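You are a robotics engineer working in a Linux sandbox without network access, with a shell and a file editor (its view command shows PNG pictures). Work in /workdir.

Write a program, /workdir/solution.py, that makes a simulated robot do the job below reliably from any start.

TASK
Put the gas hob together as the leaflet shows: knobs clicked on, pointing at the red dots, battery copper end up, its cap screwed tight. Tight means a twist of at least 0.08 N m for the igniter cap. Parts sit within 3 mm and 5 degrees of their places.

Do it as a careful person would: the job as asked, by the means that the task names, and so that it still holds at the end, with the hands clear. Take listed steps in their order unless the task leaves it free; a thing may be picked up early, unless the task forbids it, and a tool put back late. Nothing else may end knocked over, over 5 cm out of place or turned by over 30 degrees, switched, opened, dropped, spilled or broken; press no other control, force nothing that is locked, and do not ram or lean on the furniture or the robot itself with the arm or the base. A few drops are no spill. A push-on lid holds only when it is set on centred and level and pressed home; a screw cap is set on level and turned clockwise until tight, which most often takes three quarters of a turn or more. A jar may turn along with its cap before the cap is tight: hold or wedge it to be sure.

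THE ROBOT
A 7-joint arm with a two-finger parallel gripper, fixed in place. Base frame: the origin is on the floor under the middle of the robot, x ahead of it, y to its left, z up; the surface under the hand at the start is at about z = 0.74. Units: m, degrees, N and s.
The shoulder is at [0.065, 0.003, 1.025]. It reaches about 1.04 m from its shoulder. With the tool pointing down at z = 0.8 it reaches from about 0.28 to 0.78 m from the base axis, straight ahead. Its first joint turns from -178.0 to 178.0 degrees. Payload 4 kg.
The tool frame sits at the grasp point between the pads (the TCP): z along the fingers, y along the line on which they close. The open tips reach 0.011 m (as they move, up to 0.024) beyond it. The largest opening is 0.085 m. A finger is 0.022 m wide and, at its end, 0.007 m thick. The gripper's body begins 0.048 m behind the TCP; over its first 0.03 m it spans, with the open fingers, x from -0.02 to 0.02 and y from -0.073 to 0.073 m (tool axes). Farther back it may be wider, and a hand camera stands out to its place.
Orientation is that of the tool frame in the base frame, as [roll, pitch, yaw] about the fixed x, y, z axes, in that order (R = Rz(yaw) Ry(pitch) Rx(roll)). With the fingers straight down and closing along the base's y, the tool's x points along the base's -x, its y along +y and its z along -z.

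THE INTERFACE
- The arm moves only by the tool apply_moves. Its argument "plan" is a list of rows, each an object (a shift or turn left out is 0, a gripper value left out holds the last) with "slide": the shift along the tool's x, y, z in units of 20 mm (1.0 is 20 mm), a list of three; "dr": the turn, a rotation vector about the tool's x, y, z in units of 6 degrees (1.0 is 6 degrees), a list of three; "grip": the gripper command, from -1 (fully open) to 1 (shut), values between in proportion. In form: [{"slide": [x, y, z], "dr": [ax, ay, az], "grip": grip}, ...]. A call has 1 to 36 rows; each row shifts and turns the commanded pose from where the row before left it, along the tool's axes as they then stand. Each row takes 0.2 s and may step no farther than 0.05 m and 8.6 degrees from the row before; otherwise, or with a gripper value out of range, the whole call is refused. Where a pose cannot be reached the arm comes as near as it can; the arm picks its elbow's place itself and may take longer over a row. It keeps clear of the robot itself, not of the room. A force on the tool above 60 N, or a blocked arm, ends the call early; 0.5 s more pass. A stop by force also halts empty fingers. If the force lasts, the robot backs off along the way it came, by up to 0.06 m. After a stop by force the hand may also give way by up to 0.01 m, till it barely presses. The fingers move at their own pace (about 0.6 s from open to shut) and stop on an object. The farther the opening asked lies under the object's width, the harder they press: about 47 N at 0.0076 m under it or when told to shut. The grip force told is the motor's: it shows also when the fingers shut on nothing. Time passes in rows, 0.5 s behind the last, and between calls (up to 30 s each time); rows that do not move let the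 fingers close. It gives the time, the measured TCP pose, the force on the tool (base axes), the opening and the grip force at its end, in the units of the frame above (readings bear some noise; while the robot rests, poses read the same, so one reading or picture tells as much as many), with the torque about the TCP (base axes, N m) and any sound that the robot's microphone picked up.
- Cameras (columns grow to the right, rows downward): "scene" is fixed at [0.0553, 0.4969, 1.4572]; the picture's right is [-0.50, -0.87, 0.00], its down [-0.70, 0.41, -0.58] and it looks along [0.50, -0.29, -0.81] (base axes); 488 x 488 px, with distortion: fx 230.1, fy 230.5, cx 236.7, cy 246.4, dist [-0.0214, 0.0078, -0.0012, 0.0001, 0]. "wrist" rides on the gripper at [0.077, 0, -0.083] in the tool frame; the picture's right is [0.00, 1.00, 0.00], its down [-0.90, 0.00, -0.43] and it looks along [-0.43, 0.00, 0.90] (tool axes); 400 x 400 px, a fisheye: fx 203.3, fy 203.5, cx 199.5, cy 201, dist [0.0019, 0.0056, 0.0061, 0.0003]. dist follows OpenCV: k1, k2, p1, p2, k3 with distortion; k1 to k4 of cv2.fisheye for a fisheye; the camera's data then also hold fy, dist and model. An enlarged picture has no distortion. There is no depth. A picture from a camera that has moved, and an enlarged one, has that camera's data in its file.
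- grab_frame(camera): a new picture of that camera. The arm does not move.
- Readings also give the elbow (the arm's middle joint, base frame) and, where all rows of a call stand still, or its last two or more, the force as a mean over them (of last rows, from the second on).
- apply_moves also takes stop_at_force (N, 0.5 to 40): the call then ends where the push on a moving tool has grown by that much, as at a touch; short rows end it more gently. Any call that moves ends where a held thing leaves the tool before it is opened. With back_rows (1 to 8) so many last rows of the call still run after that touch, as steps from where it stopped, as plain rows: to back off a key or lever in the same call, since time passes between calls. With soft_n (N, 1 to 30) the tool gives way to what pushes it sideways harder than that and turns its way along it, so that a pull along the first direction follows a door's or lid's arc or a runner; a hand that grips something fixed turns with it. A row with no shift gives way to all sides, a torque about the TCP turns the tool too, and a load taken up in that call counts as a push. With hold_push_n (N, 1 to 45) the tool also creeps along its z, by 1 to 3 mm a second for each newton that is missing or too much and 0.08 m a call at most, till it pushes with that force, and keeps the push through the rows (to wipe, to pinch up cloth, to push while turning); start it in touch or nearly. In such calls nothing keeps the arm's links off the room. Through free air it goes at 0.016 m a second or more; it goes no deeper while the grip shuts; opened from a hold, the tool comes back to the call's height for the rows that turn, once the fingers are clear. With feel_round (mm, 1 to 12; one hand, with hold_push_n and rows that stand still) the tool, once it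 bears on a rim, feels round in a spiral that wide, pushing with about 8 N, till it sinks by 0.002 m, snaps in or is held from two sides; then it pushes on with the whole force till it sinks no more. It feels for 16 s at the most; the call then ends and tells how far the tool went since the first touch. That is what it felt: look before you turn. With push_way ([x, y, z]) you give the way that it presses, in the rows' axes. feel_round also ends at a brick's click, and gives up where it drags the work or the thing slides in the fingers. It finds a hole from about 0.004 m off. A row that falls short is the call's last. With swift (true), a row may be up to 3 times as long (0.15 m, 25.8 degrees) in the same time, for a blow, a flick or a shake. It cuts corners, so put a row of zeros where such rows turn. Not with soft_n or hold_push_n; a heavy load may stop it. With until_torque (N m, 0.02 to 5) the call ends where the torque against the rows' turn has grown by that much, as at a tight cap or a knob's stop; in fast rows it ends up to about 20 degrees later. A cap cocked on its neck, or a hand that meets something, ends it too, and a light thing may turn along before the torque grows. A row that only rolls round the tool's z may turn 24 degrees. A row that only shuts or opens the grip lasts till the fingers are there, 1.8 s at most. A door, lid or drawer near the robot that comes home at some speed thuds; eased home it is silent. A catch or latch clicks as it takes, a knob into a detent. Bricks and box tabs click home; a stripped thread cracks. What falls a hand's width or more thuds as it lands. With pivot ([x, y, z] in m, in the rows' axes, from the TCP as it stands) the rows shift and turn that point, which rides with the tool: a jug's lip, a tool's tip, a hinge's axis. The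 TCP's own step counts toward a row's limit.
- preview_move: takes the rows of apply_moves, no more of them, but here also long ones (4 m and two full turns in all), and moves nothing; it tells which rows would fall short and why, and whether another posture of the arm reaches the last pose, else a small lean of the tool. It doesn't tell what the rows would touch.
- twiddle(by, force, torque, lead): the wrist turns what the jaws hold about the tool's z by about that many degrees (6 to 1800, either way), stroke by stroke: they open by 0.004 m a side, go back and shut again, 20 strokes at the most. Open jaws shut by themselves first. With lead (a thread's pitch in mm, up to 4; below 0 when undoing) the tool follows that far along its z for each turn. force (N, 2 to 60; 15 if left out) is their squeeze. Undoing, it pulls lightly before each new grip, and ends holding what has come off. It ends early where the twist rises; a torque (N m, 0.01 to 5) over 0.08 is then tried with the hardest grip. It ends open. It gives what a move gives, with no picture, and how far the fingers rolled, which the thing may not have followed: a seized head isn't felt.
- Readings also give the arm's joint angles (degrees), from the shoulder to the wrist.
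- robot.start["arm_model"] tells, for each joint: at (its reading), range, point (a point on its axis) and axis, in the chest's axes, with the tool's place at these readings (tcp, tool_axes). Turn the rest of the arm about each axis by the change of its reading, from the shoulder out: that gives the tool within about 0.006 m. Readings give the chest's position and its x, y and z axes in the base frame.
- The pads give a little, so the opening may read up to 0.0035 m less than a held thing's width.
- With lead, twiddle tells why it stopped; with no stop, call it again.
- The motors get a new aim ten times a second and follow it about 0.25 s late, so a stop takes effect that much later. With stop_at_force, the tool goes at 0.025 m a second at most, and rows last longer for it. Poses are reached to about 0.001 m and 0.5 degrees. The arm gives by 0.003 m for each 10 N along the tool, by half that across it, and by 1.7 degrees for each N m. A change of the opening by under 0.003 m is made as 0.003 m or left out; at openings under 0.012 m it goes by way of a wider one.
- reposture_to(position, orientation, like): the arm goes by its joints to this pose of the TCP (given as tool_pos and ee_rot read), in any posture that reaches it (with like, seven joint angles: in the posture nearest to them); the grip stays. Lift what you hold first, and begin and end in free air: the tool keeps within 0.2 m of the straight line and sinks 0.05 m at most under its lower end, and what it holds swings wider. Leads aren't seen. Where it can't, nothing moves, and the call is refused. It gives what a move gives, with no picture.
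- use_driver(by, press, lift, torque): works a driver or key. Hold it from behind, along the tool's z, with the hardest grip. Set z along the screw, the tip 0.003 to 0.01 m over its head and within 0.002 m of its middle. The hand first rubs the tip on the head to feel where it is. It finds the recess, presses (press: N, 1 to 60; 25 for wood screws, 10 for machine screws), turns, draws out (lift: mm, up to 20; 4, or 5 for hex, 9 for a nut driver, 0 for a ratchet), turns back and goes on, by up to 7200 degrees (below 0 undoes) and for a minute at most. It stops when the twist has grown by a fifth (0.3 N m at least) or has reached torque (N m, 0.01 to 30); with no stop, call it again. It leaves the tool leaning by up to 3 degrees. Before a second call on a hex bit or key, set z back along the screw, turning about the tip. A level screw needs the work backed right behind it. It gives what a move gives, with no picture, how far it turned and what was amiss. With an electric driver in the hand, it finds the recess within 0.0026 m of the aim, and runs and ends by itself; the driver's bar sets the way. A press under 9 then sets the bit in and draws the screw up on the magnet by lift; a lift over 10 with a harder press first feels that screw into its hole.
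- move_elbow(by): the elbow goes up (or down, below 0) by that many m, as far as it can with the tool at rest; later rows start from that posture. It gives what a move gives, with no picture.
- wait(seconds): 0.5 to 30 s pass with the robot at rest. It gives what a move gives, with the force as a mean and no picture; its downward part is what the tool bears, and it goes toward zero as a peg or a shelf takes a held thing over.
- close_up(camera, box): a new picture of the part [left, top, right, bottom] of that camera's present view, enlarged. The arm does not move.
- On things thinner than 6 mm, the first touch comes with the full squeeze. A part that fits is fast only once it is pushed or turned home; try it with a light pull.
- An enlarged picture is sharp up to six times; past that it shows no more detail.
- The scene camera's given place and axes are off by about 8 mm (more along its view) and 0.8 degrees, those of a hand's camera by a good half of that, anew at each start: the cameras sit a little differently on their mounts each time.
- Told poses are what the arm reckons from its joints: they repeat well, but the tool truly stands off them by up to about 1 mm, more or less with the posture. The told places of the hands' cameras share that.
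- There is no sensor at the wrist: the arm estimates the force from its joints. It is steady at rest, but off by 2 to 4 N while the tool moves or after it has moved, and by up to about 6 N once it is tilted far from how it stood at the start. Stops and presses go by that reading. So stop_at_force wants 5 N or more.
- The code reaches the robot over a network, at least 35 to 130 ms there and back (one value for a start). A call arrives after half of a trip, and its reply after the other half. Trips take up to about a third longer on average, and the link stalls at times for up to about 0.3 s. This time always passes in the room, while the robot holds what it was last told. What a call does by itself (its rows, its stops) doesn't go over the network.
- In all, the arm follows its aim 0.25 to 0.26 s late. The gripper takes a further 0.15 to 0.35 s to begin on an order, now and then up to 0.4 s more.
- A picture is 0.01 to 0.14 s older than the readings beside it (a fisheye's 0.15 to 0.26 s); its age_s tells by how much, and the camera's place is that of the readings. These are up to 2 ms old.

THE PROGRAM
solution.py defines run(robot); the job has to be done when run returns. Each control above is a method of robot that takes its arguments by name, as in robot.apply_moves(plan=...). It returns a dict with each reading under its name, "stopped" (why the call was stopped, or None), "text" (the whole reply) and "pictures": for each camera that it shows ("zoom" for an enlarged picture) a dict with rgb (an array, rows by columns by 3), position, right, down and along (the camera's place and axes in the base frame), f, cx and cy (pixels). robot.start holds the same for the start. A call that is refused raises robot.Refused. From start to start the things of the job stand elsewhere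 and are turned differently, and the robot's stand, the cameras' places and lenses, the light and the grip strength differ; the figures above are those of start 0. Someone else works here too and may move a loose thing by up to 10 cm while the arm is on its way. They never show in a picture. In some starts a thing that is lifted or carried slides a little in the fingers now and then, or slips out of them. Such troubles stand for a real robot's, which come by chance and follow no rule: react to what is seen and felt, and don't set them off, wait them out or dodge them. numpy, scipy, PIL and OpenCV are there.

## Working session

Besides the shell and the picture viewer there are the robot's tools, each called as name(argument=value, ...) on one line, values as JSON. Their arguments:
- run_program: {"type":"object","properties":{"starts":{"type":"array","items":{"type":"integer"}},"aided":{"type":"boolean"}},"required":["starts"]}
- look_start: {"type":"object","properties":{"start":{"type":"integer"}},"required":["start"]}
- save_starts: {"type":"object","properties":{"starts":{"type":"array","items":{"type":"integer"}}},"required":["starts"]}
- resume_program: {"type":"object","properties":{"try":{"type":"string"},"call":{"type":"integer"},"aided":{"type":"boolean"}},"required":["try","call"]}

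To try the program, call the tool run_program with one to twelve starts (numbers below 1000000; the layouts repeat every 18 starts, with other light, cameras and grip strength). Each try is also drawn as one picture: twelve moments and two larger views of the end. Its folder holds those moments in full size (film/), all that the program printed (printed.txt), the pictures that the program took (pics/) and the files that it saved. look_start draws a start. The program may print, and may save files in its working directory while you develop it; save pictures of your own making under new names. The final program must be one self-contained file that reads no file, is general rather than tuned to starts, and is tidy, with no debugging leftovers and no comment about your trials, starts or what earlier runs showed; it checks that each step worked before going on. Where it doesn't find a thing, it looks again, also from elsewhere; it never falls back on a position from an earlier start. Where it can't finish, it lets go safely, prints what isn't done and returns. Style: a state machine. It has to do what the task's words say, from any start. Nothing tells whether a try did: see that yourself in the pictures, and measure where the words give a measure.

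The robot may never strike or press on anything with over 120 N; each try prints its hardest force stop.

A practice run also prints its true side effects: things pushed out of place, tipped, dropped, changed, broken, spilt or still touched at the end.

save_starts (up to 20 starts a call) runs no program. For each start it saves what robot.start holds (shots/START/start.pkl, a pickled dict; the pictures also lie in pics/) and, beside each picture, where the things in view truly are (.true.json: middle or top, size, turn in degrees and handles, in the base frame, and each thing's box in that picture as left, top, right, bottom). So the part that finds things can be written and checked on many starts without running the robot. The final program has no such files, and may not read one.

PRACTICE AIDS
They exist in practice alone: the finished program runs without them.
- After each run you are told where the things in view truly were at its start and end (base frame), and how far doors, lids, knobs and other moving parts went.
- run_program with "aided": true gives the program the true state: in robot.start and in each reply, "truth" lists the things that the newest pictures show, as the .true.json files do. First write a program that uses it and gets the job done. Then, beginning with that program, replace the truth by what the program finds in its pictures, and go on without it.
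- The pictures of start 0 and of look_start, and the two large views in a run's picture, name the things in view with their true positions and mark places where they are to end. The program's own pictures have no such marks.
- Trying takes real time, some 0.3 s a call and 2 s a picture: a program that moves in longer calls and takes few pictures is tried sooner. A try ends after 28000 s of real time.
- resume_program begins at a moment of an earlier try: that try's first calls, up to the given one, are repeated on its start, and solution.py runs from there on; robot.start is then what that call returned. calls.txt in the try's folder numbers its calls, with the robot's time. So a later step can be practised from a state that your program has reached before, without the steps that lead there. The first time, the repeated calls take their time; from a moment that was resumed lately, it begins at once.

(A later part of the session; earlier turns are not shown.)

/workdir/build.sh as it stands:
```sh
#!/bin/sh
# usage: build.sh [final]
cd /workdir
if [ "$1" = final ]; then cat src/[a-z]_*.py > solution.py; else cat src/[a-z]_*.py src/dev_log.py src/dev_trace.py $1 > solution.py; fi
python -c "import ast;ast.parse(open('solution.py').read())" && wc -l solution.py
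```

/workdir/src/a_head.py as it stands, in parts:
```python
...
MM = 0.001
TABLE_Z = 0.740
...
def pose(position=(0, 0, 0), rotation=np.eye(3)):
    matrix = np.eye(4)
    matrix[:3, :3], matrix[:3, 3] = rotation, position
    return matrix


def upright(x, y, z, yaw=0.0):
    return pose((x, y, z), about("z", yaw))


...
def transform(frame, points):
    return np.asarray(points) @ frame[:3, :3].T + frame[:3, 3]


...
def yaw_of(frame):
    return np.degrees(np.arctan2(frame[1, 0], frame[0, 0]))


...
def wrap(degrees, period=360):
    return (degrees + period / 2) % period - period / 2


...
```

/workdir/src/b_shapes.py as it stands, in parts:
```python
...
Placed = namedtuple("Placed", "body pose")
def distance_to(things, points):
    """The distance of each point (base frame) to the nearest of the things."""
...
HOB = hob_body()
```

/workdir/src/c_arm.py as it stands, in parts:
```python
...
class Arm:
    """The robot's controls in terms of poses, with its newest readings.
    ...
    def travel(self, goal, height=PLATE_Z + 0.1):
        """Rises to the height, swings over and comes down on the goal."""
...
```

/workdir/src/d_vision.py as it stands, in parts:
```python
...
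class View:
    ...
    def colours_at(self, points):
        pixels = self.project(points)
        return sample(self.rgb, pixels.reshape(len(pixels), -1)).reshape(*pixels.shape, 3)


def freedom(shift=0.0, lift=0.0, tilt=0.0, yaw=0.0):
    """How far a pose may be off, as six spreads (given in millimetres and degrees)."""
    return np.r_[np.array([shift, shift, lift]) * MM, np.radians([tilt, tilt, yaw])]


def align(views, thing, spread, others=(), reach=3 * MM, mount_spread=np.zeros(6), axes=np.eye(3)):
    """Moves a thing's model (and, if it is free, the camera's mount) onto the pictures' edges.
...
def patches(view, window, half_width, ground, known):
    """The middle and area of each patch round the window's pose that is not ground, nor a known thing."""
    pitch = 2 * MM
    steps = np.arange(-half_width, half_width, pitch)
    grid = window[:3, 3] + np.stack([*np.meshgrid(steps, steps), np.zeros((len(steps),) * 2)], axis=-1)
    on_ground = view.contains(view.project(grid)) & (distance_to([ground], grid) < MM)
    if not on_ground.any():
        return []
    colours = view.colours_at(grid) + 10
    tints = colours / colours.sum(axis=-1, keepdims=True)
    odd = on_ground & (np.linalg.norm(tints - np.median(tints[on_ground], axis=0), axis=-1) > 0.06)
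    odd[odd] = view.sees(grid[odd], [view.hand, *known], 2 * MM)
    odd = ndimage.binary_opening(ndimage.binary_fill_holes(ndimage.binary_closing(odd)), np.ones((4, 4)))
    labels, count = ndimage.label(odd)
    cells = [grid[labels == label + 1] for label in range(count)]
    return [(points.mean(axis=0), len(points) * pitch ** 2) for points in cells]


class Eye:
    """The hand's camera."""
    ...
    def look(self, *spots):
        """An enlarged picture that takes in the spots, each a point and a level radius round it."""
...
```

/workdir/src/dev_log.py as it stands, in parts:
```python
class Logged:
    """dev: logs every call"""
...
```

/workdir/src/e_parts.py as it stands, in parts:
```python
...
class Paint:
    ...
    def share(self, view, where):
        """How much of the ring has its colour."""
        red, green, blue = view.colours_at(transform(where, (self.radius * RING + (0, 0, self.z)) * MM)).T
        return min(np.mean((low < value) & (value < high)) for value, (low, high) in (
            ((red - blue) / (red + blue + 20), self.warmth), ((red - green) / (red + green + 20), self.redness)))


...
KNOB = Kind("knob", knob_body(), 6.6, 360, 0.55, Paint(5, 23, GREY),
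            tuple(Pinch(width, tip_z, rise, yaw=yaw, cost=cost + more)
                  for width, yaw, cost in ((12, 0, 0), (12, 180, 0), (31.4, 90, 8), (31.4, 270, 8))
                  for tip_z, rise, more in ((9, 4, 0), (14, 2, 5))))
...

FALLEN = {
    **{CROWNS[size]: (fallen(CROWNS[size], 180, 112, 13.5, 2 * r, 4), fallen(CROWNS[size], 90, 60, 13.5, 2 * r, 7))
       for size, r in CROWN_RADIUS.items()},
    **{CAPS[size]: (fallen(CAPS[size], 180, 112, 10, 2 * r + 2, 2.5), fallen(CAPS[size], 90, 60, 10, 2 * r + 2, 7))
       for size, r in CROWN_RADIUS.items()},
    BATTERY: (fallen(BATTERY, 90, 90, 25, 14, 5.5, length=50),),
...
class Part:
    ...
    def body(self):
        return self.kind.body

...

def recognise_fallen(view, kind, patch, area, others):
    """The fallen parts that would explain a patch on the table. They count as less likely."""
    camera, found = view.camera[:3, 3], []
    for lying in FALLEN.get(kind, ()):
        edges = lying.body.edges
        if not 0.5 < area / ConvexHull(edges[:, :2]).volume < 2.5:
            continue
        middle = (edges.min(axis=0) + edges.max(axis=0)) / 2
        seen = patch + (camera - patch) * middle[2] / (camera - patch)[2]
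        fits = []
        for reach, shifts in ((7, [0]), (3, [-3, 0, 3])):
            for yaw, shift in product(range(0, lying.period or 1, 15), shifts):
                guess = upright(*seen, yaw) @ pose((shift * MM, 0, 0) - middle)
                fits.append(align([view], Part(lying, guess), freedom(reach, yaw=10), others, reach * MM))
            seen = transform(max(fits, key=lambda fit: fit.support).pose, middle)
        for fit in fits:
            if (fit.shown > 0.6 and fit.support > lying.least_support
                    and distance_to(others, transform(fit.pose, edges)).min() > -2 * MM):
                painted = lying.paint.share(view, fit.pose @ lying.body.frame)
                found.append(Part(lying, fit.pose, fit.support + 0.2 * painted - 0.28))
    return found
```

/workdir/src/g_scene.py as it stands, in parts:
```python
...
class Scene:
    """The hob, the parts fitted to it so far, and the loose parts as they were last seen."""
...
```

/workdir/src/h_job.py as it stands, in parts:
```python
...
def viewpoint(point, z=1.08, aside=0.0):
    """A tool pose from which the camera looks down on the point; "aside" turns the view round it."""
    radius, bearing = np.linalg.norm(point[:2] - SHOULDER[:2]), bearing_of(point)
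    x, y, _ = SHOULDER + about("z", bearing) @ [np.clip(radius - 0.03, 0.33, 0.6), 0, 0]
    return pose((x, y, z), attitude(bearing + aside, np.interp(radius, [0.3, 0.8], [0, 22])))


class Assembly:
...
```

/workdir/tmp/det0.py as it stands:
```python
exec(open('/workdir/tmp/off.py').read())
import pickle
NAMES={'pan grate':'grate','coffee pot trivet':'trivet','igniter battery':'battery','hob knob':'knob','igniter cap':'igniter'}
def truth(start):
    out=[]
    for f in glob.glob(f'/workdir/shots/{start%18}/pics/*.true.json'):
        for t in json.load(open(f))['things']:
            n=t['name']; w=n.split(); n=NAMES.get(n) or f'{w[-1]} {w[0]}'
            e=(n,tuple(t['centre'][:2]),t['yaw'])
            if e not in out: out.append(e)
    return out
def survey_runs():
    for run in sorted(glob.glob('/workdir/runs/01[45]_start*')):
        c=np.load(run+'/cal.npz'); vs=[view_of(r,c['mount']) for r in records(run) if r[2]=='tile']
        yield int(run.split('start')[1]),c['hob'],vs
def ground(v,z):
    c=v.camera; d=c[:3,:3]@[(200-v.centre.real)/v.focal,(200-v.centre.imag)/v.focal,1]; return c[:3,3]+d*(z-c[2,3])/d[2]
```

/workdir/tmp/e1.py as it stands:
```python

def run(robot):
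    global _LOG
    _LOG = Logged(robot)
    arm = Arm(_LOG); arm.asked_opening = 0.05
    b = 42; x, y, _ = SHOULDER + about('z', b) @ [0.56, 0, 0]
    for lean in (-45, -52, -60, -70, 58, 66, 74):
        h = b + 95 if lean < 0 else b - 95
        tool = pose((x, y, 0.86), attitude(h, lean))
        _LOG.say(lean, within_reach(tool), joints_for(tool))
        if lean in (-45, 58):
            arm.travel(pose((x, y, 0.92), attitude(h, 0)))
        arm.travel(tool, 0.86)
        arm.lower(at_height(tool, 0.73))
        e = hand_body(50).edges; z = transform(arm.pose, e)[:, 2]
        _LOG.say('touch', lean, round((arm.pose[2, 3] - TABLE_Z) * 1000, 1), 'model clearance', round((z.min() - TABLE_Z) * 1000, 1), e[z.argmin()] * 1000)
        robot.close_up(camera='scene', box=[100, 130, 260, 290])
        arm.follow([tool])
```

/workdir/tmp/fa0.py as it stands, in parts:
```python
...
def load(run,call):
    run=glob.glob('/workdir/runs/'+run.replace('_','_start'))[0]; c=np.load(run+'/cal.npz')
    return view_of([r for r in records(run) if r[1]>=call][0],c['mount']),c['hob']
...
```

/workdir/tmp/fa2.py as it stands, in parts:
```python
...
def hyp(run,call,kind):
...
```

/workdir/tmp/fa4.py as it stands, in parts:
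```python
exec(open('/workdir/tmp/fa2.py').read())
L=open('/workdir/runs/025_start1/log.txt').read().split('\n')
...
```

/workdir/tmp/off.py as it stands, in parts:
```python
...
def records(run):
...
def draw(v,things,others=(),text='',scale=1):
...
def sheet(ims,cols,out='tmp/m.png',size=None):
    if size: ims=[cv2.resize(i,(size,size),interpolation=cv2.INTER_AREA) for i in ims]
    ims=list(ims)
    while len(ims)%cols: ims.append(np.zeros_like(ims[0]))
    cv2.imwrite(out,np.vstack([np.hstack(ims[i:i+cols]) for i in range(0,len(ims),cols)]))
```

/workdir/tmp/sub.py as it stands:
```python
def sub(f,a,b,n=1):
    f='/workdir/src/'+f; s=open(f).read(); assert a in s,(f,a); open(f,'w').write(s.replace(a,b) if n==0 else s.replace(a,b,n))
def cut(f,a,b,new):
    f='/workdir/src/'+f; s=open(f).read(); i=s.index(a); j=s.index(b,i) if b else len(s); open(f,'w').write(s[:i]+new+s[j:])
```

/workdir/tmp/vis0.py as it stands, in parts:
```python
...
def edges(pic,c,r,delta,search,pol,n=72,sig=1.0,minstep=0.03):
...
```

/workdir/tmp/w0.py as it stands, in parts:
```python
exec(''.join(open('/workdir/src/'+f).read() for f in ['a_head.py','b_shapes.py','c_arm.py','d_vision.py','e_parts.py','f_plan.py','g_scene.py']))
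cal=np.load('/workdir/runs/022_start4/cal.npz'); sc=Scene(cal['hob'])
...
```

View /workdir/tmp/m.png

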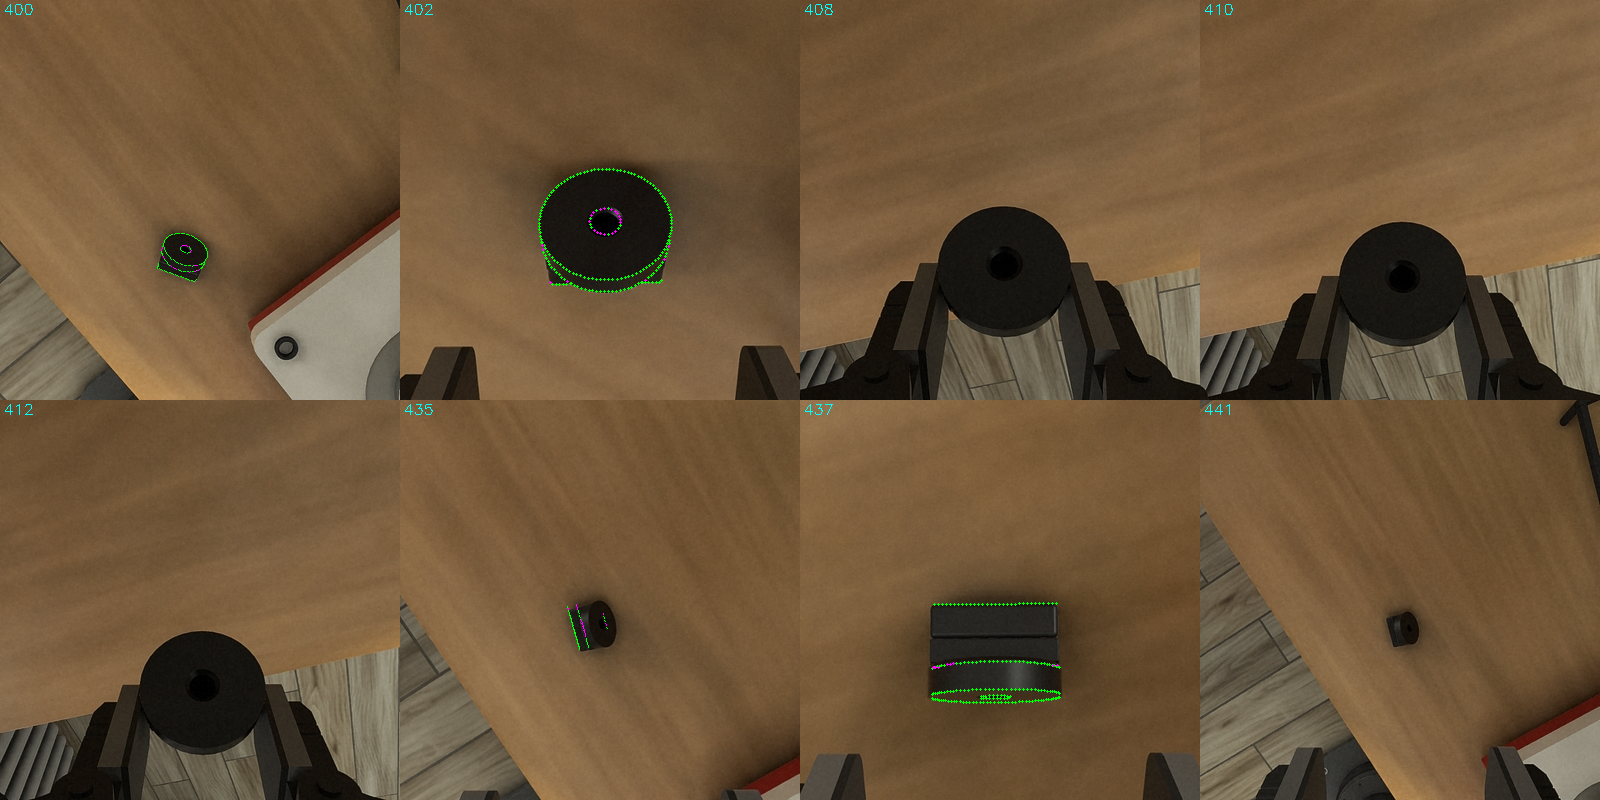

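```bash
cd /workdir && python - <<'E'
import numpy as np
c=np.load('/workdir/runs/025_start1/cal.npz')
open('/workdir/tmp/e1.py','w').write('''
def run(robot):
    global _LOG
    _LOG = r = Logged(robot)
    a = Assembly.__new__(Assembly); a.robot = r; a.arm = Arm(r)
    a.eye = Eye.__new__(Eye); a.eye.robot, a.eye.arm = r, a.arm
    a.eye.lens = dict(f=203.3, cx=199.5, cy=201, rgb=np.zeros((400, 1))); a.eye.mount = np.array(%r); hob = np.array(%r)
    np.savez('cal.npz', hob=hob, mount=a.eye.mount)
    P = np.array([0.338, 0.473, TABLE_Z])
    for z, aside in ((1.08, 0), (1.08, 50), (1.08, -50), (0.98, 0), (0.98, 50), (0.9, 0), (0.9, -50)):
        a.arm.travel(viewpoint(P, z, aside))
        v = a.eye.look((P, 0.05)); sc = Scene(hob); out = []
        for p in patches(v, upright(*P), 0.05, sc.table, []): out += recognise_fallen(v, KNOB, *p, [Placed(HOB, hob)])
        out.sort(key=lambda p: -p.quality); o = []
        for p in out:
            if all(p.kind is not q.kind or abs(wrap(yaw_of(p.pose) - yaw_of(q.pose), p.kind.period)) > 15 for q in o): o.append(p)
        print(z, aside, [(p.kind.righting, round(yaw_of(p.pose)), round(float(p.quality), 2)) for p in o[:3]])
''' % (c['mount'].tolist(), c['hob'].tolist()))
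E
./build.sh tmp/e1.py
```

```text
1471 solution.py
```

resume_program(try="025_start1", call=379)

```text
start 1: the program ran to its end; ended at 1097 s after 14 calls; force stops 0; side effects: none; picture: runs/026_start1/film.png
truly, at the start (base frame, m): large burner crown middle [0.284, 0.404, 0.749], turned -46.0 degrees; large burner cap middle [0.418, -0.344, 0.747], turned -88.0 degrees; medium burner crown middle [0.259, 0.519, 0.749], turned -146.0 degrees; medium burner cap middle [0.459, -0.25, 0.747], turned -93.0 degrees; small burner crown middle [0.456, 0.466, 0.749], turned -155.0 degrees; small burner cap middle [0.326, -0.25, 0.747], turned -137.0 degrees; medium burner crown middle [0.43, 0.363, 0.749], turned -50.0 degrees; medium burner cap middle [0.32, -0.34, 0.747], turned 31.0 degrees; pan grate middle [0.698, 0.447, 0.761], turned -99.0 degrees; pan grate middle [0.705, -0.334, 0.761], turned -85.0 degrees; coffee pot trivet middle [0.32, -0.468, 0.746], turned 68.0 degrees; igniter battery middle [0.429, -0.448, 0.765], turned -2.0 degrees; hob knob middle [0.279, 0.599, 0.751], turned -20.0 degrees; hob knob middle [0.474, 0.605, 0.751], turned -103.0 degrees; hob knob middle [0.374, 0.694, 0.751], turned 6.0 degrees; hob knob middle [0.399, 0.585, 0.751], turned 32.0 degrees
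truly, at the end (base frame, m): large burner crown middle [0.427, 0.196, 0.821], turned -111.0 degrees; large burner cap middle [0.427, 0.195, 0.832], turned -13.0 degrees; medium burner crown middle [0.573, -0.004, 0.821], turned 140.0 degrees; medium burner cap middle [0.574, 0.195, 0.832], turned -3.0 degrees; small burner crown middle [0.427, -0.005, 0.821], turned 160.0 degrees; small burner cap middle [0.426, -0.005, 0.832], turned -62.0 degrees; medium burner crown middle [0.573, 0.195, 0.821], turned -95.0 degrees; medium burner cap middle [0.573, -0.005, 0.832], turned 91.0 degrees; pan grate middle [0.698, 0.447, 0.761], turned -99.0 degrees; pan grate middle [0.705, -0.334, 0.761], turned -85.0 degrees; coffee pot trivet middle [0.32, -0.468, 0.746], turned 68.0 degrees; hob knob middle [0.34, 0.472, 0.752], turned 74.0 degrees; hob knob middle [0.561, -0.155, 0.824], turned -90.0 degrees; hob knob middle [0.439, -0.155, 0.824], turned -90.0 degrees; hob knob middle [0.5, -0.155, 0.824], turned -90.0 degrees; igniter cap middle [0.622, -0.155, 0.828], turned 174.0 degrees
1.08 0 []
1.08 50 []
1.08 -50 []
0.98 0 []
0.98 50 [(80, -16, 0.83)]
0.9 0 []
0.9 -50 []
```

```bash
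cd /workdir && cat > tmp/fa5.py <<'E'
exec(open('/workdir/tmp/fa2.py').read())
ims=[]; k=FALLEN[KNOB][1]; P=np.array([0.338,0.473,TABLE_Z])
cases=[('026_1',r[1]) for r in records('/workdir/runs/026_start1')]+[('025_1',380),('025_1',386),('025_1',347)]
for run,c in cases:
    v,hob=load(run,c); sc=Scene(hob); m=P if c!=347 else np.array([.339,.376,.74])
    ps=patches(v,upright(*m),0.05,sc.table,[])
    f=max((align([v],Part(k,upright(*(m+(dx,dy,0)),-16 if c!=347 else 32)),freedom(4,yaw=5),[],4*MM) for dx in (-.004,0,.004) for dy in (-.004,0,.004)),key=lambda f:f.support)
    print(run,c,[(np.round(p[:2],3),round(a*1e6)) for p,a in ps],round(ConvexHull(k.body.edges[:,:2]).volume*1e6),np.round(f.pose[:2,3],3),round(f.support,2),v.colours_at(np.array([[*f.pose[:2,3],.755],m+(.04,0,0)])).round().tolist())
    ims.append(draw(v,[Part(k,f.pose)]))
sheet(ims,5,size=320)
E
python tmp/fa5.py
```

```text
026_1 2 [(array([0.334, 0.473]), 388)] 981 [0.346 0.47 ] 0.89 [[25.0, 20.0, 15.0], [129.0, 98.0, 64.0]]
026_1 4 [(array([0.336, 0.472]), 476)] 981 [0.341 0.471] 0.35 [[49.0, 46.0, 44.0], [130.0, 99.0, 62.0]]
026_1 6 [(array([0.333, 0.475]), 320)] 981 [0.346 0.47 ] 0.86 [[0.0, 0.0, -0.0], [120.0, 92.0, 58.0]]
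026_1 8 [(array([0.334, 0.472]), 404)] 981 [0.346 0.469] 0.91 [[30.0, 24.0, 16.0], [128.0, 98.0, 62.0]]
026_1 10 [(array([0.337, 0.472]), 508)] 981 [0.338 0.473] 0.42 [[46.0, 44.0, 42.0], [124.0, 92.0, 59.0]]
026_1 12 [(array([0.334, 0.473]), 420)] 981 [0.341 0.471] 0.44 [[29.0, 21.0, 14.0], [119.0, 91.0, 57.0]]
026_1 14 [(array([0.331, 0.475]), 288)] 981 [0.346 0.47 ] 0.9 [[3.0, 1.0, 1.0], [136.0, 101.0, 64.0]]
025_1 380 [(array([0.334, 0.473]), 372)] 981 [0.346 0.47 ] 0.82 [[13.0, 8.0, 4.0], [114.0, 85.0, 56.0]]
025_1 386 [(array([0.334, 0.472]), 344)] 981 [0.34  0.471] 0.38 [[17.0, 14.0, 7.0], [106.0, 81.0, 51.0]]
025_1 347 [(array([0.334, 0.373]), 708)] 981 [0.339 0.376] 0.84 [[2.0, -1.0, -0.0], [124.0, 93.0, 61.0]]
```

View /workdir/tmp/m.png

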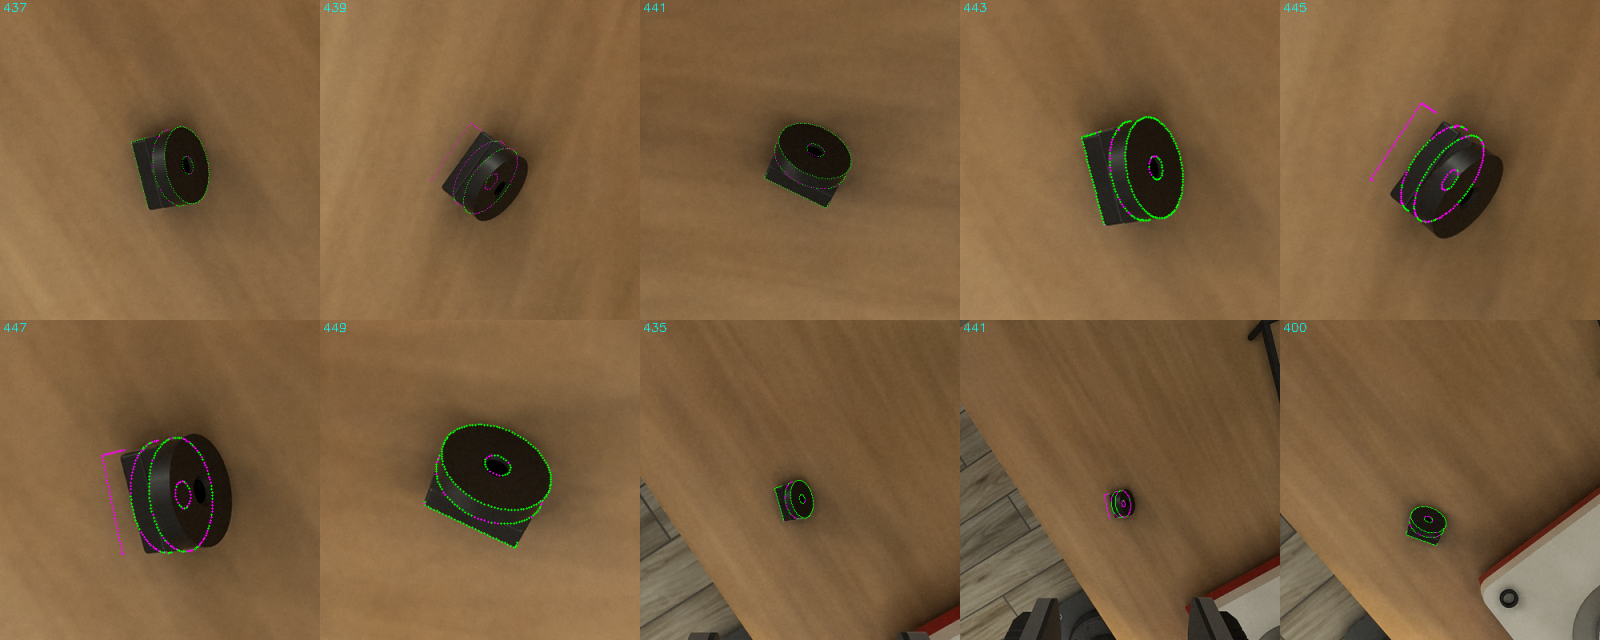

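```bash
cd /workdir && cat > tmp/ed.py <<'E'
exec(open('/workdir/tmp/sub.py').read())
cut('d_vision.py','    tints = colours /','    odd[odd]','''    brightness = colours.sum(axis=-1)
    tints = colours / brightness[..., None]
    odd = on_ground & ((np.linalg.norm(tints - np.median(tints[on_ground], axis=0), axis=-1) > 0.06)
                       | (brightness < 0.35 * np.median(brightness[on_ground])))
''')
E
python tmp/ed.py; cat > tmp/fa6.py <<'E'
exec(open('/workdir/tmp/fa2.py').read())
for run,c in [('026_1',r[1]) for r in records('/workdir/runs/026_start1')]+[('025_1',380),('025_1',386),('025_1',347),('024_4',275),('018_12',223),('018_12',345)]: hyp(run,c,KNOB)
E
python tmp/fa6.py; python tmp/fa2.py | cut -c1-80; python tmp/fa0.py | cut -c1-170
```

```text
026_1 2  [(80, -16, 0.8)]
026_1 4  [(80, -16, 0.83)]
026_1 6  [(80, -16, 0.8)]
026_1 8  [(80, -16, 0.84)]
026_1 10  [(80, -16, 0.84)]
026_1 12  [(80, -16, 0.86)]
026_1 14  [(80, -17, 0.83)]
025_1 380 choose [(80, -18, 0.74), (50, 164, 0.62)]
025_1 386 recover [(80, -17, 0.74)]
025_1 347 choose [(80, 32, 0.73)]
024_4 275 choose [(80, 107, 0.76)]
018_12 223 recover [(70, -1, 0.91)]
018_12 345 survey [(70, 0, 0.9)]
024_1 166 choose [(90, -16, 0.79), (90, 165, 0.52)]
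024_1 168 approach [(90, -16, 0.7), (90, 164, 0.65)]
024_1 178 choose [(90, 15, 0.92), (90, -165, 0.7)]
024_1 180 approach [(90, 15, 0.67), (90, -165, 0.52)]
024_1 190 choose [(70, 0, 0.53)]
024_1 203 choose [(90, -180, 0.84), (90, 0, 0.45)]
024_1 205 approach [(90, -180, 0.91), (90, 0, 0.59)]
024_1 209 recover [(90, -180, 0.88), (90, 0, 0.58), (90, -90, 0.43)]
024_1 211 choose [(90, -180, 0.87), (90, 0, 0.53), (90, 90, 0.47)]
023_4 256 choose [(90, -14, 0.79), (90, 166, 0.57)]
023_4 262 recover [(90, -14, 0.91), (90, 166, 0.61)]
023_4 264 choose [(90, -14, 0.88), (90, 166, 0.52)]
024_4 275 choose [(80, 107, 0.76)]
023_4 206 choose [(90, -31, 0.84), (90, 149, 0.43)]
023_4 208 approach [(90, -31, 0.92), (90, 149, 0.53)]
023_4 219 choose [(90, -105, 0.8)]
023_4 221 approach [(90, -105, 0.9)]
023_1 191 choose [(90, -15, 0.84), (90, 165, 0.44)]
023_1 193 approach [(90, -15, 0.86), (90, 165, 0.52)]
023_1 204 choose [(90, -89, 0.68)]
023_1 206 approach [(90, -90, 0.91), (90, 90, 0.45)]
[(72, 'recover'), (154, 'recover')]
018_12 223 6.1s [('knob', 0, 0.405, 0.499, 0.91), ('knob', 70, 0.369, 0.372, 0.91), ('knob', 0, 0.305, 0.402, 0.76)] upright: [0.76, 0.91]
018_12 345 4.1s [('knob', 70, 0.369, 0.372, 0.9)] upright: []
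017_6 154 3.4s [('small cap', 112, 0.333, -0.27, 0.8)] upright: [0.68]
018_2 137 3.6s [('small cap', 0, 0.297, -0.221, 0.84)] upright: [0.84]
018_12 71 4.8s [('medium crown', 0, 0.341, 0.612, 0.88), ('small crown', 0, 0.305, 0.536, 0.84), ('knob', 0, 0.405, 0.499, 0.84)] upright: [0.88]
018_0 269 5.5s [('knob', 0, 0.293, 0.505, 0.85)] upright: [0.85]
```

```bash
cd /workdir && cat > tmp/ed.py <<'E'
exec(open('/workdir/tmp/sub.py').read())
cut('e_parts.py','def recognise_fallen(',None,'''def recognise_fallen(view, kind, patch, area, others):
    """The fallen part that best explains a patch on the table, as a list of one or none."""
    def merit(part):
        return part.quality + 0.2 * part.kind.paint.share(view, part.pose @ part.body.frame)

    camera, found = view.camera[:3, 3], []
    for lying in FALLEN.get(kind, ()):
        edges = lying.body.edges
        if not 0.5 < area / ConvexHull(edges[:, :2]).volume < 2.5:
            continue
        middle = (edges.min(axis=0) + edges.max(axis=0)) / 2
        seen = patch + (camera - patch) * middle[2] / (camera - patch)[2]
        fits = []
        for reach, shifts in ((7, [0]), (3, [-3, 0, 3])):
            for yaw, shift in product(range(0, lying.period or 1, 15), shifts):
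                guess = upright(*seen, yaw) @ pose((shift * MM, 0, 0) - middle)
                fits.append(align([view], Part(lying, guess), freedom(reach, yaw=10), others, reach * MM))
            seen = transform(max(fits, key=lambda fit: fit.support).pose, middle)
        found += [Part(lying, fit.pose, fit.support - FALLEN_DOUBT) for fit in fits
                  if fit.shown > 0.6 and fit.support > lying.least_support
                  and distance_to(others, transform(fit.pose, edges)).min() > -2 * MM]
    return sorted(found, key=merit)[-1:]
''')
sub('e_parts.py','FALLEN = {','''FALLEN_DOUBT = 0.08        # how much better a fallen part has to fit a picture than an upright one
FALLEN = {''')
E
python tmp/ed.py; python tmp/fa6.py | head -3; ./build.sh
```

```text
026_1 2  [(80, -17, 0.81)]
026_1 4  [(80, -16, 0.84)]
026_1 6  [(80, -16, 0.8)]
1458 solution.py
```

run_program(starts=[12,6,8,10,11,13])

```text
start 12: the program ran to its end; ended at 769 s after 297 calls; force stops 0; side effects: none; picture: runs/027_start12/film.png
truly, at the start (base frame, m): large burner crown middle [0.44, 0.607, 0.749], turned 107.0 degrees; large burner cap middle [0.456, -0.412, 0.747], turned -103.0 degrees; medium burner crown middle [0.344, 0.613, 0.749], turned -74.0 degrees; medium burner cap middle [0.275, -0.266, 0.747], turned -93.0 degrees; small burner crown middle [0.305, 0.537, 0.749], turned 113.0 degrees; small burner cap middle [0.28, -0.384, 0.747], turned 123.0 degrees; medium burner crown middle [0.286, 0.128, 0.749], turned 107.0 degrees; medium burner cap middle [0.405, -0.322, 0.747], turned -147.0 degrees; pan grate middle [0.714, 0.481, 0.761], turned -153.0 degrees; pan grate middle [0.677, -0.417, 0.761], turned -72.0 degrees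; coffee pot trivet middle [0.342, -0.53, 0.746], turned 100.0 degrees; igniter battery middle [0.523, -0.605, 0.765], turned 16.0 degrees; hob knob middle [0.376, 0.372, 0.751], turned -102.0 degrees; hob knob middle [0.304, 0.402, 0.751], turned -113.0 degrees; hob knob middle [0.479, 0.361, 0.751], turned -33.0 degrees; hob knob middle [0.405, 0.499, 0.751], turned -66.0 degrees
truly, at the end (base frame, m): large burner cap middle [0.428, 0.145, 0.832], turned -44.0 degrees; medium burner cap middle [0.573, -0.055, 0.832], turned -63.0 degrees; small burner crown middle [0.427, -0.055, 0.821], turned 38.0 degrees; small burner cap middle [0.427, -0.055, 0.832], turned 168.0 degrees; medium burner crown middle [0.573, 0.145, 0.821], turned 138.0 degrees; medium burner cap middle [0.574, 0.145, 0.832], turned -87.0 degrees; pan grate middle [0.499, 0.146, 0.831], turned -90.0 degrees; pan grate middle [0.5, -0.056, 0.831], turned -90.0 degrees; coffee pot trivet middle [0.427, -0.055, 0.85], turned 149.0 degrees; hob knob middle [0.5, -0.205, 0.824], turned -90.0 degrees; hob knob middle [0.439, -0.205, 0.824], turned -90.0 degrees; hob knob middle [0.561, -0.205, 0.824], turned -90.0 degrees; hob knob middle [0.378, -0.205, 0.824], turned -90.0 degrees; igniter cap middle [0.622, -0.205, 0.828], turned -4.0 degrees; table gas hob middle [0.511, 0.003, 0.783], turned -90.0 degrees
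The hob is put together.

start 6: the program ran to its end; ended at 970 s after 373 calls; force stops 0; side effects: none; picture: runs/027_start6/film.png
truly, at the start (base frame, m): large burner crown middle [0.358, 0.338, 0.749], turned 4.0 degrees; large burner cap middle [0.445, -0.41, 0.747], turned -90.0 degrees; medium burner crown middle [0.333, 0.237, 0.749], turned -133.0 degrees; medium burner cap middle [0.451, -0.312, 0.747], turned -84.0 degrees; small burner crown middle [0.54, 0.339, 0.749], turned -167.0 degrees; small burner cap middle [0.342, -0.214, 0.747], turned -78.0 degrees; medium burner crown middle [0.419, 0.632, 0.749], turned -125.0 degrees; medium burner cap middle [0.355, -0.416, 0.747], turned -60.0 degrees; pan grate middle [0.806, 0.377, 0.761], turned -87.0 degrees; pan grate middle [0.644, -0.419, 0.761], turned -92.0 degrees; coffee pot trivet middle [0.371, -0.611, 0.746], turned 104.0 degrees; igniter battery middle [0.544, -0.665, 0.765], turned -6.0 degrees; hob knob middle [0.357, 0.504, 0.751], turned -16.0 degrees; hob knob middle [0.345, 0.446, 0.751], turned 178.0 degrees; hob knob middle [0.43, 0.559, 0.751], turned 8.0 degrees; hob knob middle [0.596, 0.498, 0.751], turned -144.0 degrees
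truly, at the end (base frame, m): large burner crown middle [0.477, 0.145, 0.821], turned -26.0 degrees; large burner cap middle [0.478, 0.145, 0.832], turned -45.0 degrees; medium burner crown middle [0.623, 0.145, 0.821], turned -177.0 degrees; medium burner cap middle [0.623, 0.145, 0.832], turned -10.0 degrees; small burner crown middle [0.478, -0.055, 0.821], turned 164.0 degrees; small burner cap middle [0.478, -0.055, 0.832], turned -63.0 degrees; medium burner crown middle [0.624, -0.056, 0.821], turned 174.0 degrees; medium burner cap middle [0.624, -0.056, 0.832], turned 5.0 degrees; pan grate middle [0.806, 0.377, 0.761], turned -87.0 degrees; pan grate middle [0.644, -0.419, 0.761], turned -92.0 degrees; coffee pot trivet middle [0.371, -0.611, 0.746], turned 104.0 degrees; hob knob middle [0.489, -0.205, 0.824], turned -90.0 degrees; hob knob middle [0.55, -0.205, 0.824], turned -90.0 degrees; hob knob middle [0.419, 0.557, 0.757], turned 96.0 degrees; hob knob middle [0.611, -0.205, 0.824], turned -90.0 degrees; igniter cap middle [0.672, -0.205, 0.828], turned 167.0 degrees
Not done: knob, grate, grate, trivet

start 8: the program ran to its end; ended at 1013 s after 398 calls; force stops 0; side effects: none; picture: runs/027_start8/film.png
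truly, at the start (base frame, m): large burner crown middle [0.284, 0.141, 0.749], turned 29.0 degrees; large burner cap middle [0.417, -0.356, 0.747], turned -167.0 degrees; medium burner crown middle [0.369, 0.428, 0.749], turned -97.0 degrees; medium burner cap middle [0.372, -0.267, 0.747], turned -167.0 degrees; small burner crown middle [0.277, 0.303, 0.749], turned 5.0 degrees; small burner cap middle [0.273, -0.252, 0.747], turned 61.0 degrees; medium burner crown middle [0.449, 0.473, 0.749], turned 2.0 degrees; medium burner cap middle [0.296, -0.406, 0.747], turned -98.0 degrees; pan grate middle [0.701, 0.517, 0.761], turned -9.0 degrees; pan grate middle [0.637, -0.35, 0.761], turned -94.0 degrees; coffee pot trivet middle [0.31, -0.518, 0.746], turned -103.0 degrees; igniter battery middle [0.51, -0.521, 0.765], turned 45.0 degrees; hob knob middle [0.3, 0.67, 0.751], turned -90.0 degrees; hob knob middle [0.343, 0.584, 0.751], turned 168.0 degrees; hob knob middle [0.478, 0.59, 0.751], turned 93.0 degrees; hob knob middle [0.424, 0.686, 0.751], turned 70.0 degrees
truly, at the end (base frame, m): large burner crown middle [0.427, 0.195, 0.821], turned 26.0 degrees; large burner cap middle [0.428, 0.195, 0.832], turned -92.0 degrees; medium burner crown middle [0.573, -0.005, 0.821], turned -158.0 degrees; medium burner cap middle [0.572, 0.195, 0.832], turned -92.0 degrees; small burner crown middle [0.427, -0.005, 0.821], turned -26.0 degrees; small burner cap middle [0.427, -0.005, 0.832], turned 106.0 degrees; medium burner crown middle [0.573, 0.195, 0.821], turned -23.0 degrees; medium burner cap middle [0.574, -0.006, 0.832], turned -38.0 degrees; pan grate middle [0.288, 0.591, 0.742], turned 0.0 degrees; pan grate middle [0.5, 0.195, 0.831], turned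 -90.0 degrees; coffee pot trivet middle [0.31, -0.518, 0.746], turned -103.0 degrees; hob knob middle [0.439, -0.155, 0.824], turned -89.0 degrees; hob knob middle [0.561, -0.155, 0.824], turned -89.0 degrees; hob knob middle [0.5, -0.155, 0.824], turned -90.0 degrees; hob knob middle [0.378, -0.155, 0.824], turned -90.0 degrees; igniter cap middle [0.622, -0.155, 0.828], turned -80.0 degrees
Not done: grate, trivet

start 10: the program ran to its end; ended at 360 s after 127 calls; force stops 0; side effects: none; picture: runs/027_start10/film.png
truly, at the start (base frame, m): large burner crown middle [0.338, 0.28, 0.749], turned -68.0 degrees; large burner cap middle [0.37, -0.46, 0.747], turned -175.0 degrees; medium burner crown middle [0.305, 0.425, 0.749], turned -65.0 degrees; medium burner cap middle [0.427, -0.357, 0.747], turned -86.0 degrees; small burner crown middle [0.3, 0.179, 0.749], turned -8.0 degrees; small burner cap middle [0.285, -0.332, 0.747], turned -123.0 degrees; medium burner crown middle [0.485, 0.475, 0.749], turned 7.0 degrees; medium burner cap middle [0.292, -0.435, 0.747], turned 89.0 degrees; pan grate middle [0.657, 0.324, 0.761], turned -87.0 degrees; pan grate middle [0.627, -0.442, 0.761], turned -90.0 degrees; coffee pot trivet middle [0.356, -0.646, 0.746], turned 112.0 degrees; igniter battery middle [0.422, -0.52, 0.765], turned 124.0 degrees; hob knob middle [0.394, 0.371, 0.751], turned -107.0 degrees; hob knob middle [0.467, 0.405, 0.751], turned -68.0 degrees; hob knob middle [0.378, 0.548, 0.751], turned 160.0 degrees; hob knob middle [0.567, 0.527, 0.751], turned 89.0 degrees
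truly, at the end (base frame, m): large burner crown middle [0.369, 0.223, 0.766], turned -83.0 degrees; large burner cap middle [0.37, -0.46, 0.747], turned -175.0 degrees; medium burner crown middle [0.305, 0.425, 0.749], turned -65.0 degrees; medium burner cap middle [0.427, -0.357, 0.747], turned -86.0 degrees; small burner crown middle [0.3, 0.179, 0.749], turned -8.0 degrees; small burner cap middle [0.285, -0.332, 0.747], turned -123.0 degrees; medium burner crown middle [0.485, 0.475, 0.749], turned 7.0 degrees; medium burner cap middle [0.292, -0.435, 0.747], turned 89.0 degrees; pan grate middle [0.657, 0.324, 0.761], turned -87.0 degrees; pan grate middle [0.627, -0.442, 0.761], turned -90.0 degrees; coffee pot trivet middle [0.356, -0.646, 0.746], turned 112.0 degrees; igniter battery middle [0.422, -0.52, 0.765], turned 124.0 degrees; hob knob middle [0.394, 0.371, 0.751], turned -107.0 degrees; hob knob middle [0.467, 0.405, 0.751], turned -68.0 degrees; hob knob middle [0.378, 0.548, 0.751], turned 160.0 degrees; hob knob middle [0.567, 0.527, 0.751], turned 89.0 degrees
Not done: large crown, medium crown, medium crown, small crown, large cap, medium cap, medium cap, small cap, battery, igniter cap, knob, knob, knob, knob, grate, grate, trivet

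start 11: the program ran to its end; ended at 777 s after 293 calls; force stops 0; side effects: none; picture: runs/027_start11/film.png
truly, at the start (base frame, m): large burner crown middle [0.238, 0.444, 0.749], turned 167.0 degrees; large burner cap middle [0.38, -0.32, 0.747], turned -126.0 degrees; medium burner crown middle [0.228, 0.27, 0.749], turned 24.0 degrees; medium burner cap middle [0.386, -0.211, 0.747], turned -103.0 degrees; small burner crown middle [0.364, 0.526, 0.749], turned -38.0 degrees; small burner cap middle [0.256, -0.211, 0.747], turned -114.0 degrees; medium burner crown middle [0.328, 0.408, 0.749], turned 146.0 degrees; medium burner cap middle [0.256, -0.363, 0.747], turned -154.0 degrees; pan grate middle [0.57, 0.496, 0.761], turned -80.0 degrees; pan grate middle [0.644, -0.295, 0.761], turned -83.0 degrees; coffee pot trivet middle [0.316, -0.531, 0.746], turned -88.0 degrees; igniter battery middle [0.576, -0.502, 0.765], turned -22.0 degrees; hob knob middle [0.3, 0.622, 0.751], turned 161.0 degrees; hob knob middle [0.32, 0.686, 0.751], turned -172.0 degrees; hob knob middle [0.274, 0.535, 0.751], turned 152.0 degrees; hob knob middle [0.517, 0.655, 0.751], turned -31.0 degrees
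truly, at the end (base frame, m): large burner crown middle [0.376, 0.245, 0.821], turned 107.0 degrees; large burner cap middle [0.375, 0.245, 0.832], turned -36.0 degrees; medium burner cap middle [0.524, 0.245, 0.832], turned -14.0 degrees; small burner crown middle [0.377, 0.045, 0.821], turned -83.0 degrees; small burner cap middle [0.376, 0.045, 0.832], turned -39.0 degrees; medium burner crown middle [0.523, 0.245, 0.821], turned 87.0 degrees; medium burner cap middle [0.524, 0.045, 0.832], turned -95.0 degrees; pan grate middle [0.449, 0.245, 0.831], turned -90.0 degrees; pan grate middle [0.45, 0.045, 0.831], turned -90.0 degrees; coffee pot trivet middle [0.376, 0.046, 0.85], turned 30.0 degrees; hob knob middle [0.45, -0.105, 0.824], turned -90.0 degrees; hob knob middle [0.389, -0.105, 0.824], turned -90.0 degrees; hob knob middle [0.511, -0.105, 0.824], turned -90.0 degrees; hob knob middle [0.328, -0.105, 0.824], turned -90.0 degrees; igniter cap middle [0.572, -0.105, 0.828], turned 171.0 degrees; table gas hob middle [0.461, 0.103, 0.783], turned -90.0 degrees
The hob is put together.

start 13: the program ran to its end; ended at 1032 s after 417 calls; force stops 0; side effects: none; picture: runs/027_start13/film.png
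truly, at the start (base frame, m): large burner crown middle [0.276, 0.198, 0.749], turned 174.0 degrees; large burner cap middle [0.385, -0.422, 0.747], turned -81.0 degrees; medium burner crown middle [0.377, 0.321, 0.749], turned -38.0 degrees; medium burner cap middle [0.47, -0.321, 0.747], turned -104.0 degrees; small burner crown middle [0.283, 0.308, 0.749], turned -18.0 degrees; small burner cap middle [0.359, -0.296, 0.747], turned 98.0 degrees; medium burner crown middle [0.391, 0.616, 0.749], turned 13.0 degrees; medium burner cap middle [0.293, -0.402, 0.747], turned -18.0 degrees; pan grate middle [0.584, 0.384, 0.761], turned -93.0 degrees; pan grate middle [0.677, -0.378, 0.761], turned -85.0 degrees; coffee pot trivet middle [0.335, -0.594, 0.746], turned -22.0 degrees; igniter battery middle [0.512, -0.512, 0.765], turned -151.0 degrees; hob knob middle [0.307, 0.576, 0.751], turned -18.0 degrees; hob knob middle [0.382, 0.445, 0.751], turned 112.0 degrees; hob knob middle [0.371, 0.543, 0.751], turned 4.0 degrees; hob knob middle [0.493, 0.599, 0.751], turned 4.0 degrees
truly, at the end (base frame, m): large burner crown middle [0.427, 0.145, 0.821], turned 161.0 degrees; large burner cap middle [0.428, 0.145, 0.832], turned -22.0 degrees; medium burner crown middle [0.573, 0.145, 0.821], turned -67.0 degrees; medium burner cap middle [0.573, 0.145, 0.832], turned -44.0 degrees; small burner crown middle [0.427, -0.055, 0.821], turned -94.0 degrees; small burner cap middle [0.426, -0.055, 0.832], turned 158.0 degrees; medium burner crown middle [0.573, -0.054, 0.821], turned -53.0 degrees; medium burner cap middle [0.573, -0.055, 0.832], turned 42.0 degrees; pan grate middle [0.5, 0.145, 0.831], turned -90.0 degrees; pan grate middle [0.499, -0.055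, 0.831], turned -90.0 degrees; coffee pot trivet middle [0.424, -0.055, 0.85], turned 28.0 degrees; hob knob middle [0.439, -0.205, 0.824], turned -90.0 degrees; hob knob middle [0.561, -0.205, 0.824], turned -89.0 degrees; hob knob middle [0.5, -0.205, 0.824], turned -90.0 degrees; hob knob middle [0.378, -0.205, 0.824], turned -90.0 degrees; igniter cap middle [0.622, -0.205, 0.828], turned -155.0 degrees
Not done: trivet
```

```bash
cd /workdir && python tmp/summ.py runs/027_start{12,6,8,10,11,13} | cut -c1-200
```

```text
== runs/027_start12 297 calls: The hob is put together.
   90 lg cap: approach s0.06 [0.3, 0.3, 0.0]
   90 lg cap: approach->RECOVER 
   129 med cap: held s0.96 [-0.3, -0.1, -4.9] [0.1, -0.7, 0.0]
   ign 4.9 tw360.0 tw360.0 tw360.0 tw2.0! tw2.0!
== runs/027_start6 373 calls: Not done: knob, grate, grate, trivet
   52 med crown: grip->RECOVER 
   ign 5.0 tw360.0 tw360.0 tw328.0! tw2.0!
   233 knob: held s0.99 [0.2, -0.5, -3.9] [0.1, -1.8, -0.0]
   247 knob:  apply plan=6 t649.1 [429.7, 557.9, 890.8] w 0.0 g 29.1 q [55, 58, -4, 40, 3, 82, -50] stopped in row 6: the held thing left the tool; the commande 
   247 knob: carry->RECOVER 
   255 knob/50: approach s0.69 [0.2, 0.2, 0.0]
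   255 knob/50: approach->RECOVER 
   260 knob/50: choose->SURVEY 
   282 knob/50: choose->SURVEY 
   312 knob/50: choose->CHOOSE 
   314 knob/50: choose->CHOOSE 
   317 knob/50: choose->CHOOSE 
   317 knob/50: choose->SURVEY 
   344 knob/50: choose->CHOOSE 
   344 knob/50: choose->SURVEY 
   370 knob/50: choose->SURVEY 
== runs/027_start8 398 calls: Not done: grate, trivet
   ign 4.8 tw360.0 tw360.0 tw322.0! tw2.0!
   224 knob: held s0.94 [0.7, -1.3, -4.6] [-0.2, -0.6, -0.4]
   240 knob: held s0.95 [-1.2, -0.1, -3.2] [0.2, 4.4, 0.1]
   256 grate:  apply plan=30 t667.0 [683.3, 481.5, 836.9] w 6.1 g 48.7 q [26, 71, -9, 29, -16, 67, 56] stopped in row 30: the arm was blocked; the commanded pose i [('stops so far', '1')]
   256 grate: carry->RECOVER 
   292 grate: choose->CHOOSE 
   292 grate: choose->SURVEY 
   314 grate: choose->SURVEY 
   340 grate: choose->SURVEY 
   368 grate: choose->SURVEY 
   395 grate: choose->SURVEY 
== runs/027_start10 127 calls: Not done: large crown, medium crown, medium crown, small crown, large cap, medium cap, medium cap, small cap, battery, igniter cap, knob, knob, knob, knob, grate, grate,
   41 lg crown:  apply plan=8 t92.5 [399.9, 167.4, 867.9] w 8.7 g 0.1 q [29, 23, 4, 115, -2, 42, 2] stopped in row 4: the held thing left the tool; the commande 
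   41 lg crown: carry->RECOVER 
   45 lg crown: choose->SURVEY 
   71 lg crown: choose->SURVEY 
   98 lg crown: choose->SURVEY 
   124 lg crown: choose->SURVEY 
== runs/027_start11 293 calls: The hob is put together.
   ign 5.6 tw360.0 tw360.0 tw360.0 tw2.0! tw2.0!
== runs/027_start13 417 calls: Not done: trivet
   81 sm crown:  apply plan=6 t173.3 [283.0, 307.3, 828.2] w 17.2 g 2.1 q [52, 28, -2, 117, 2, 35, 5] stopped in row 4: the held thing left the tool; the commande 
   81 sm crown: carry->RECOVER 
   ign 5.3 tw360.0 tw360.0 tw322.0! tw2.0!
   218 knob: held s0.97 [0.4, 0.2, -5.8] [0.0, -2.2, -0.2]
   233 knob: held s0.97 [0.1, 0.3, -3.6] [-0.2, -1.6, -0.2]
   262 grate:  apply plan=30 t688.9 [585.3, 384.6, 833.9] w 0.0 g 37.6 q [37, 57, 3, 53, -3, 70, 7] stopped in row 13: the held thing left the tool; the command 
   262 grate: carry->RECOVER 
   289 grate: held s0.63 [-3.4, 0.2, -6.6] [-0.2, 5.4, 0.1]
   291 grate: held s0.52 [0.0, 0.0, 1.1] [0.2, 0.1, 0.0]
   306 trivet: feel
   313 trivet: choose->CHOOSE 
   313 trivet: choose->SURVEY 
   336 trivet: choose->SURVEY 
   362 trivet: choose->SURVEY 
   388 trivet: choose->SURVEY 
   414 trivet: choose->SURVEY 
```

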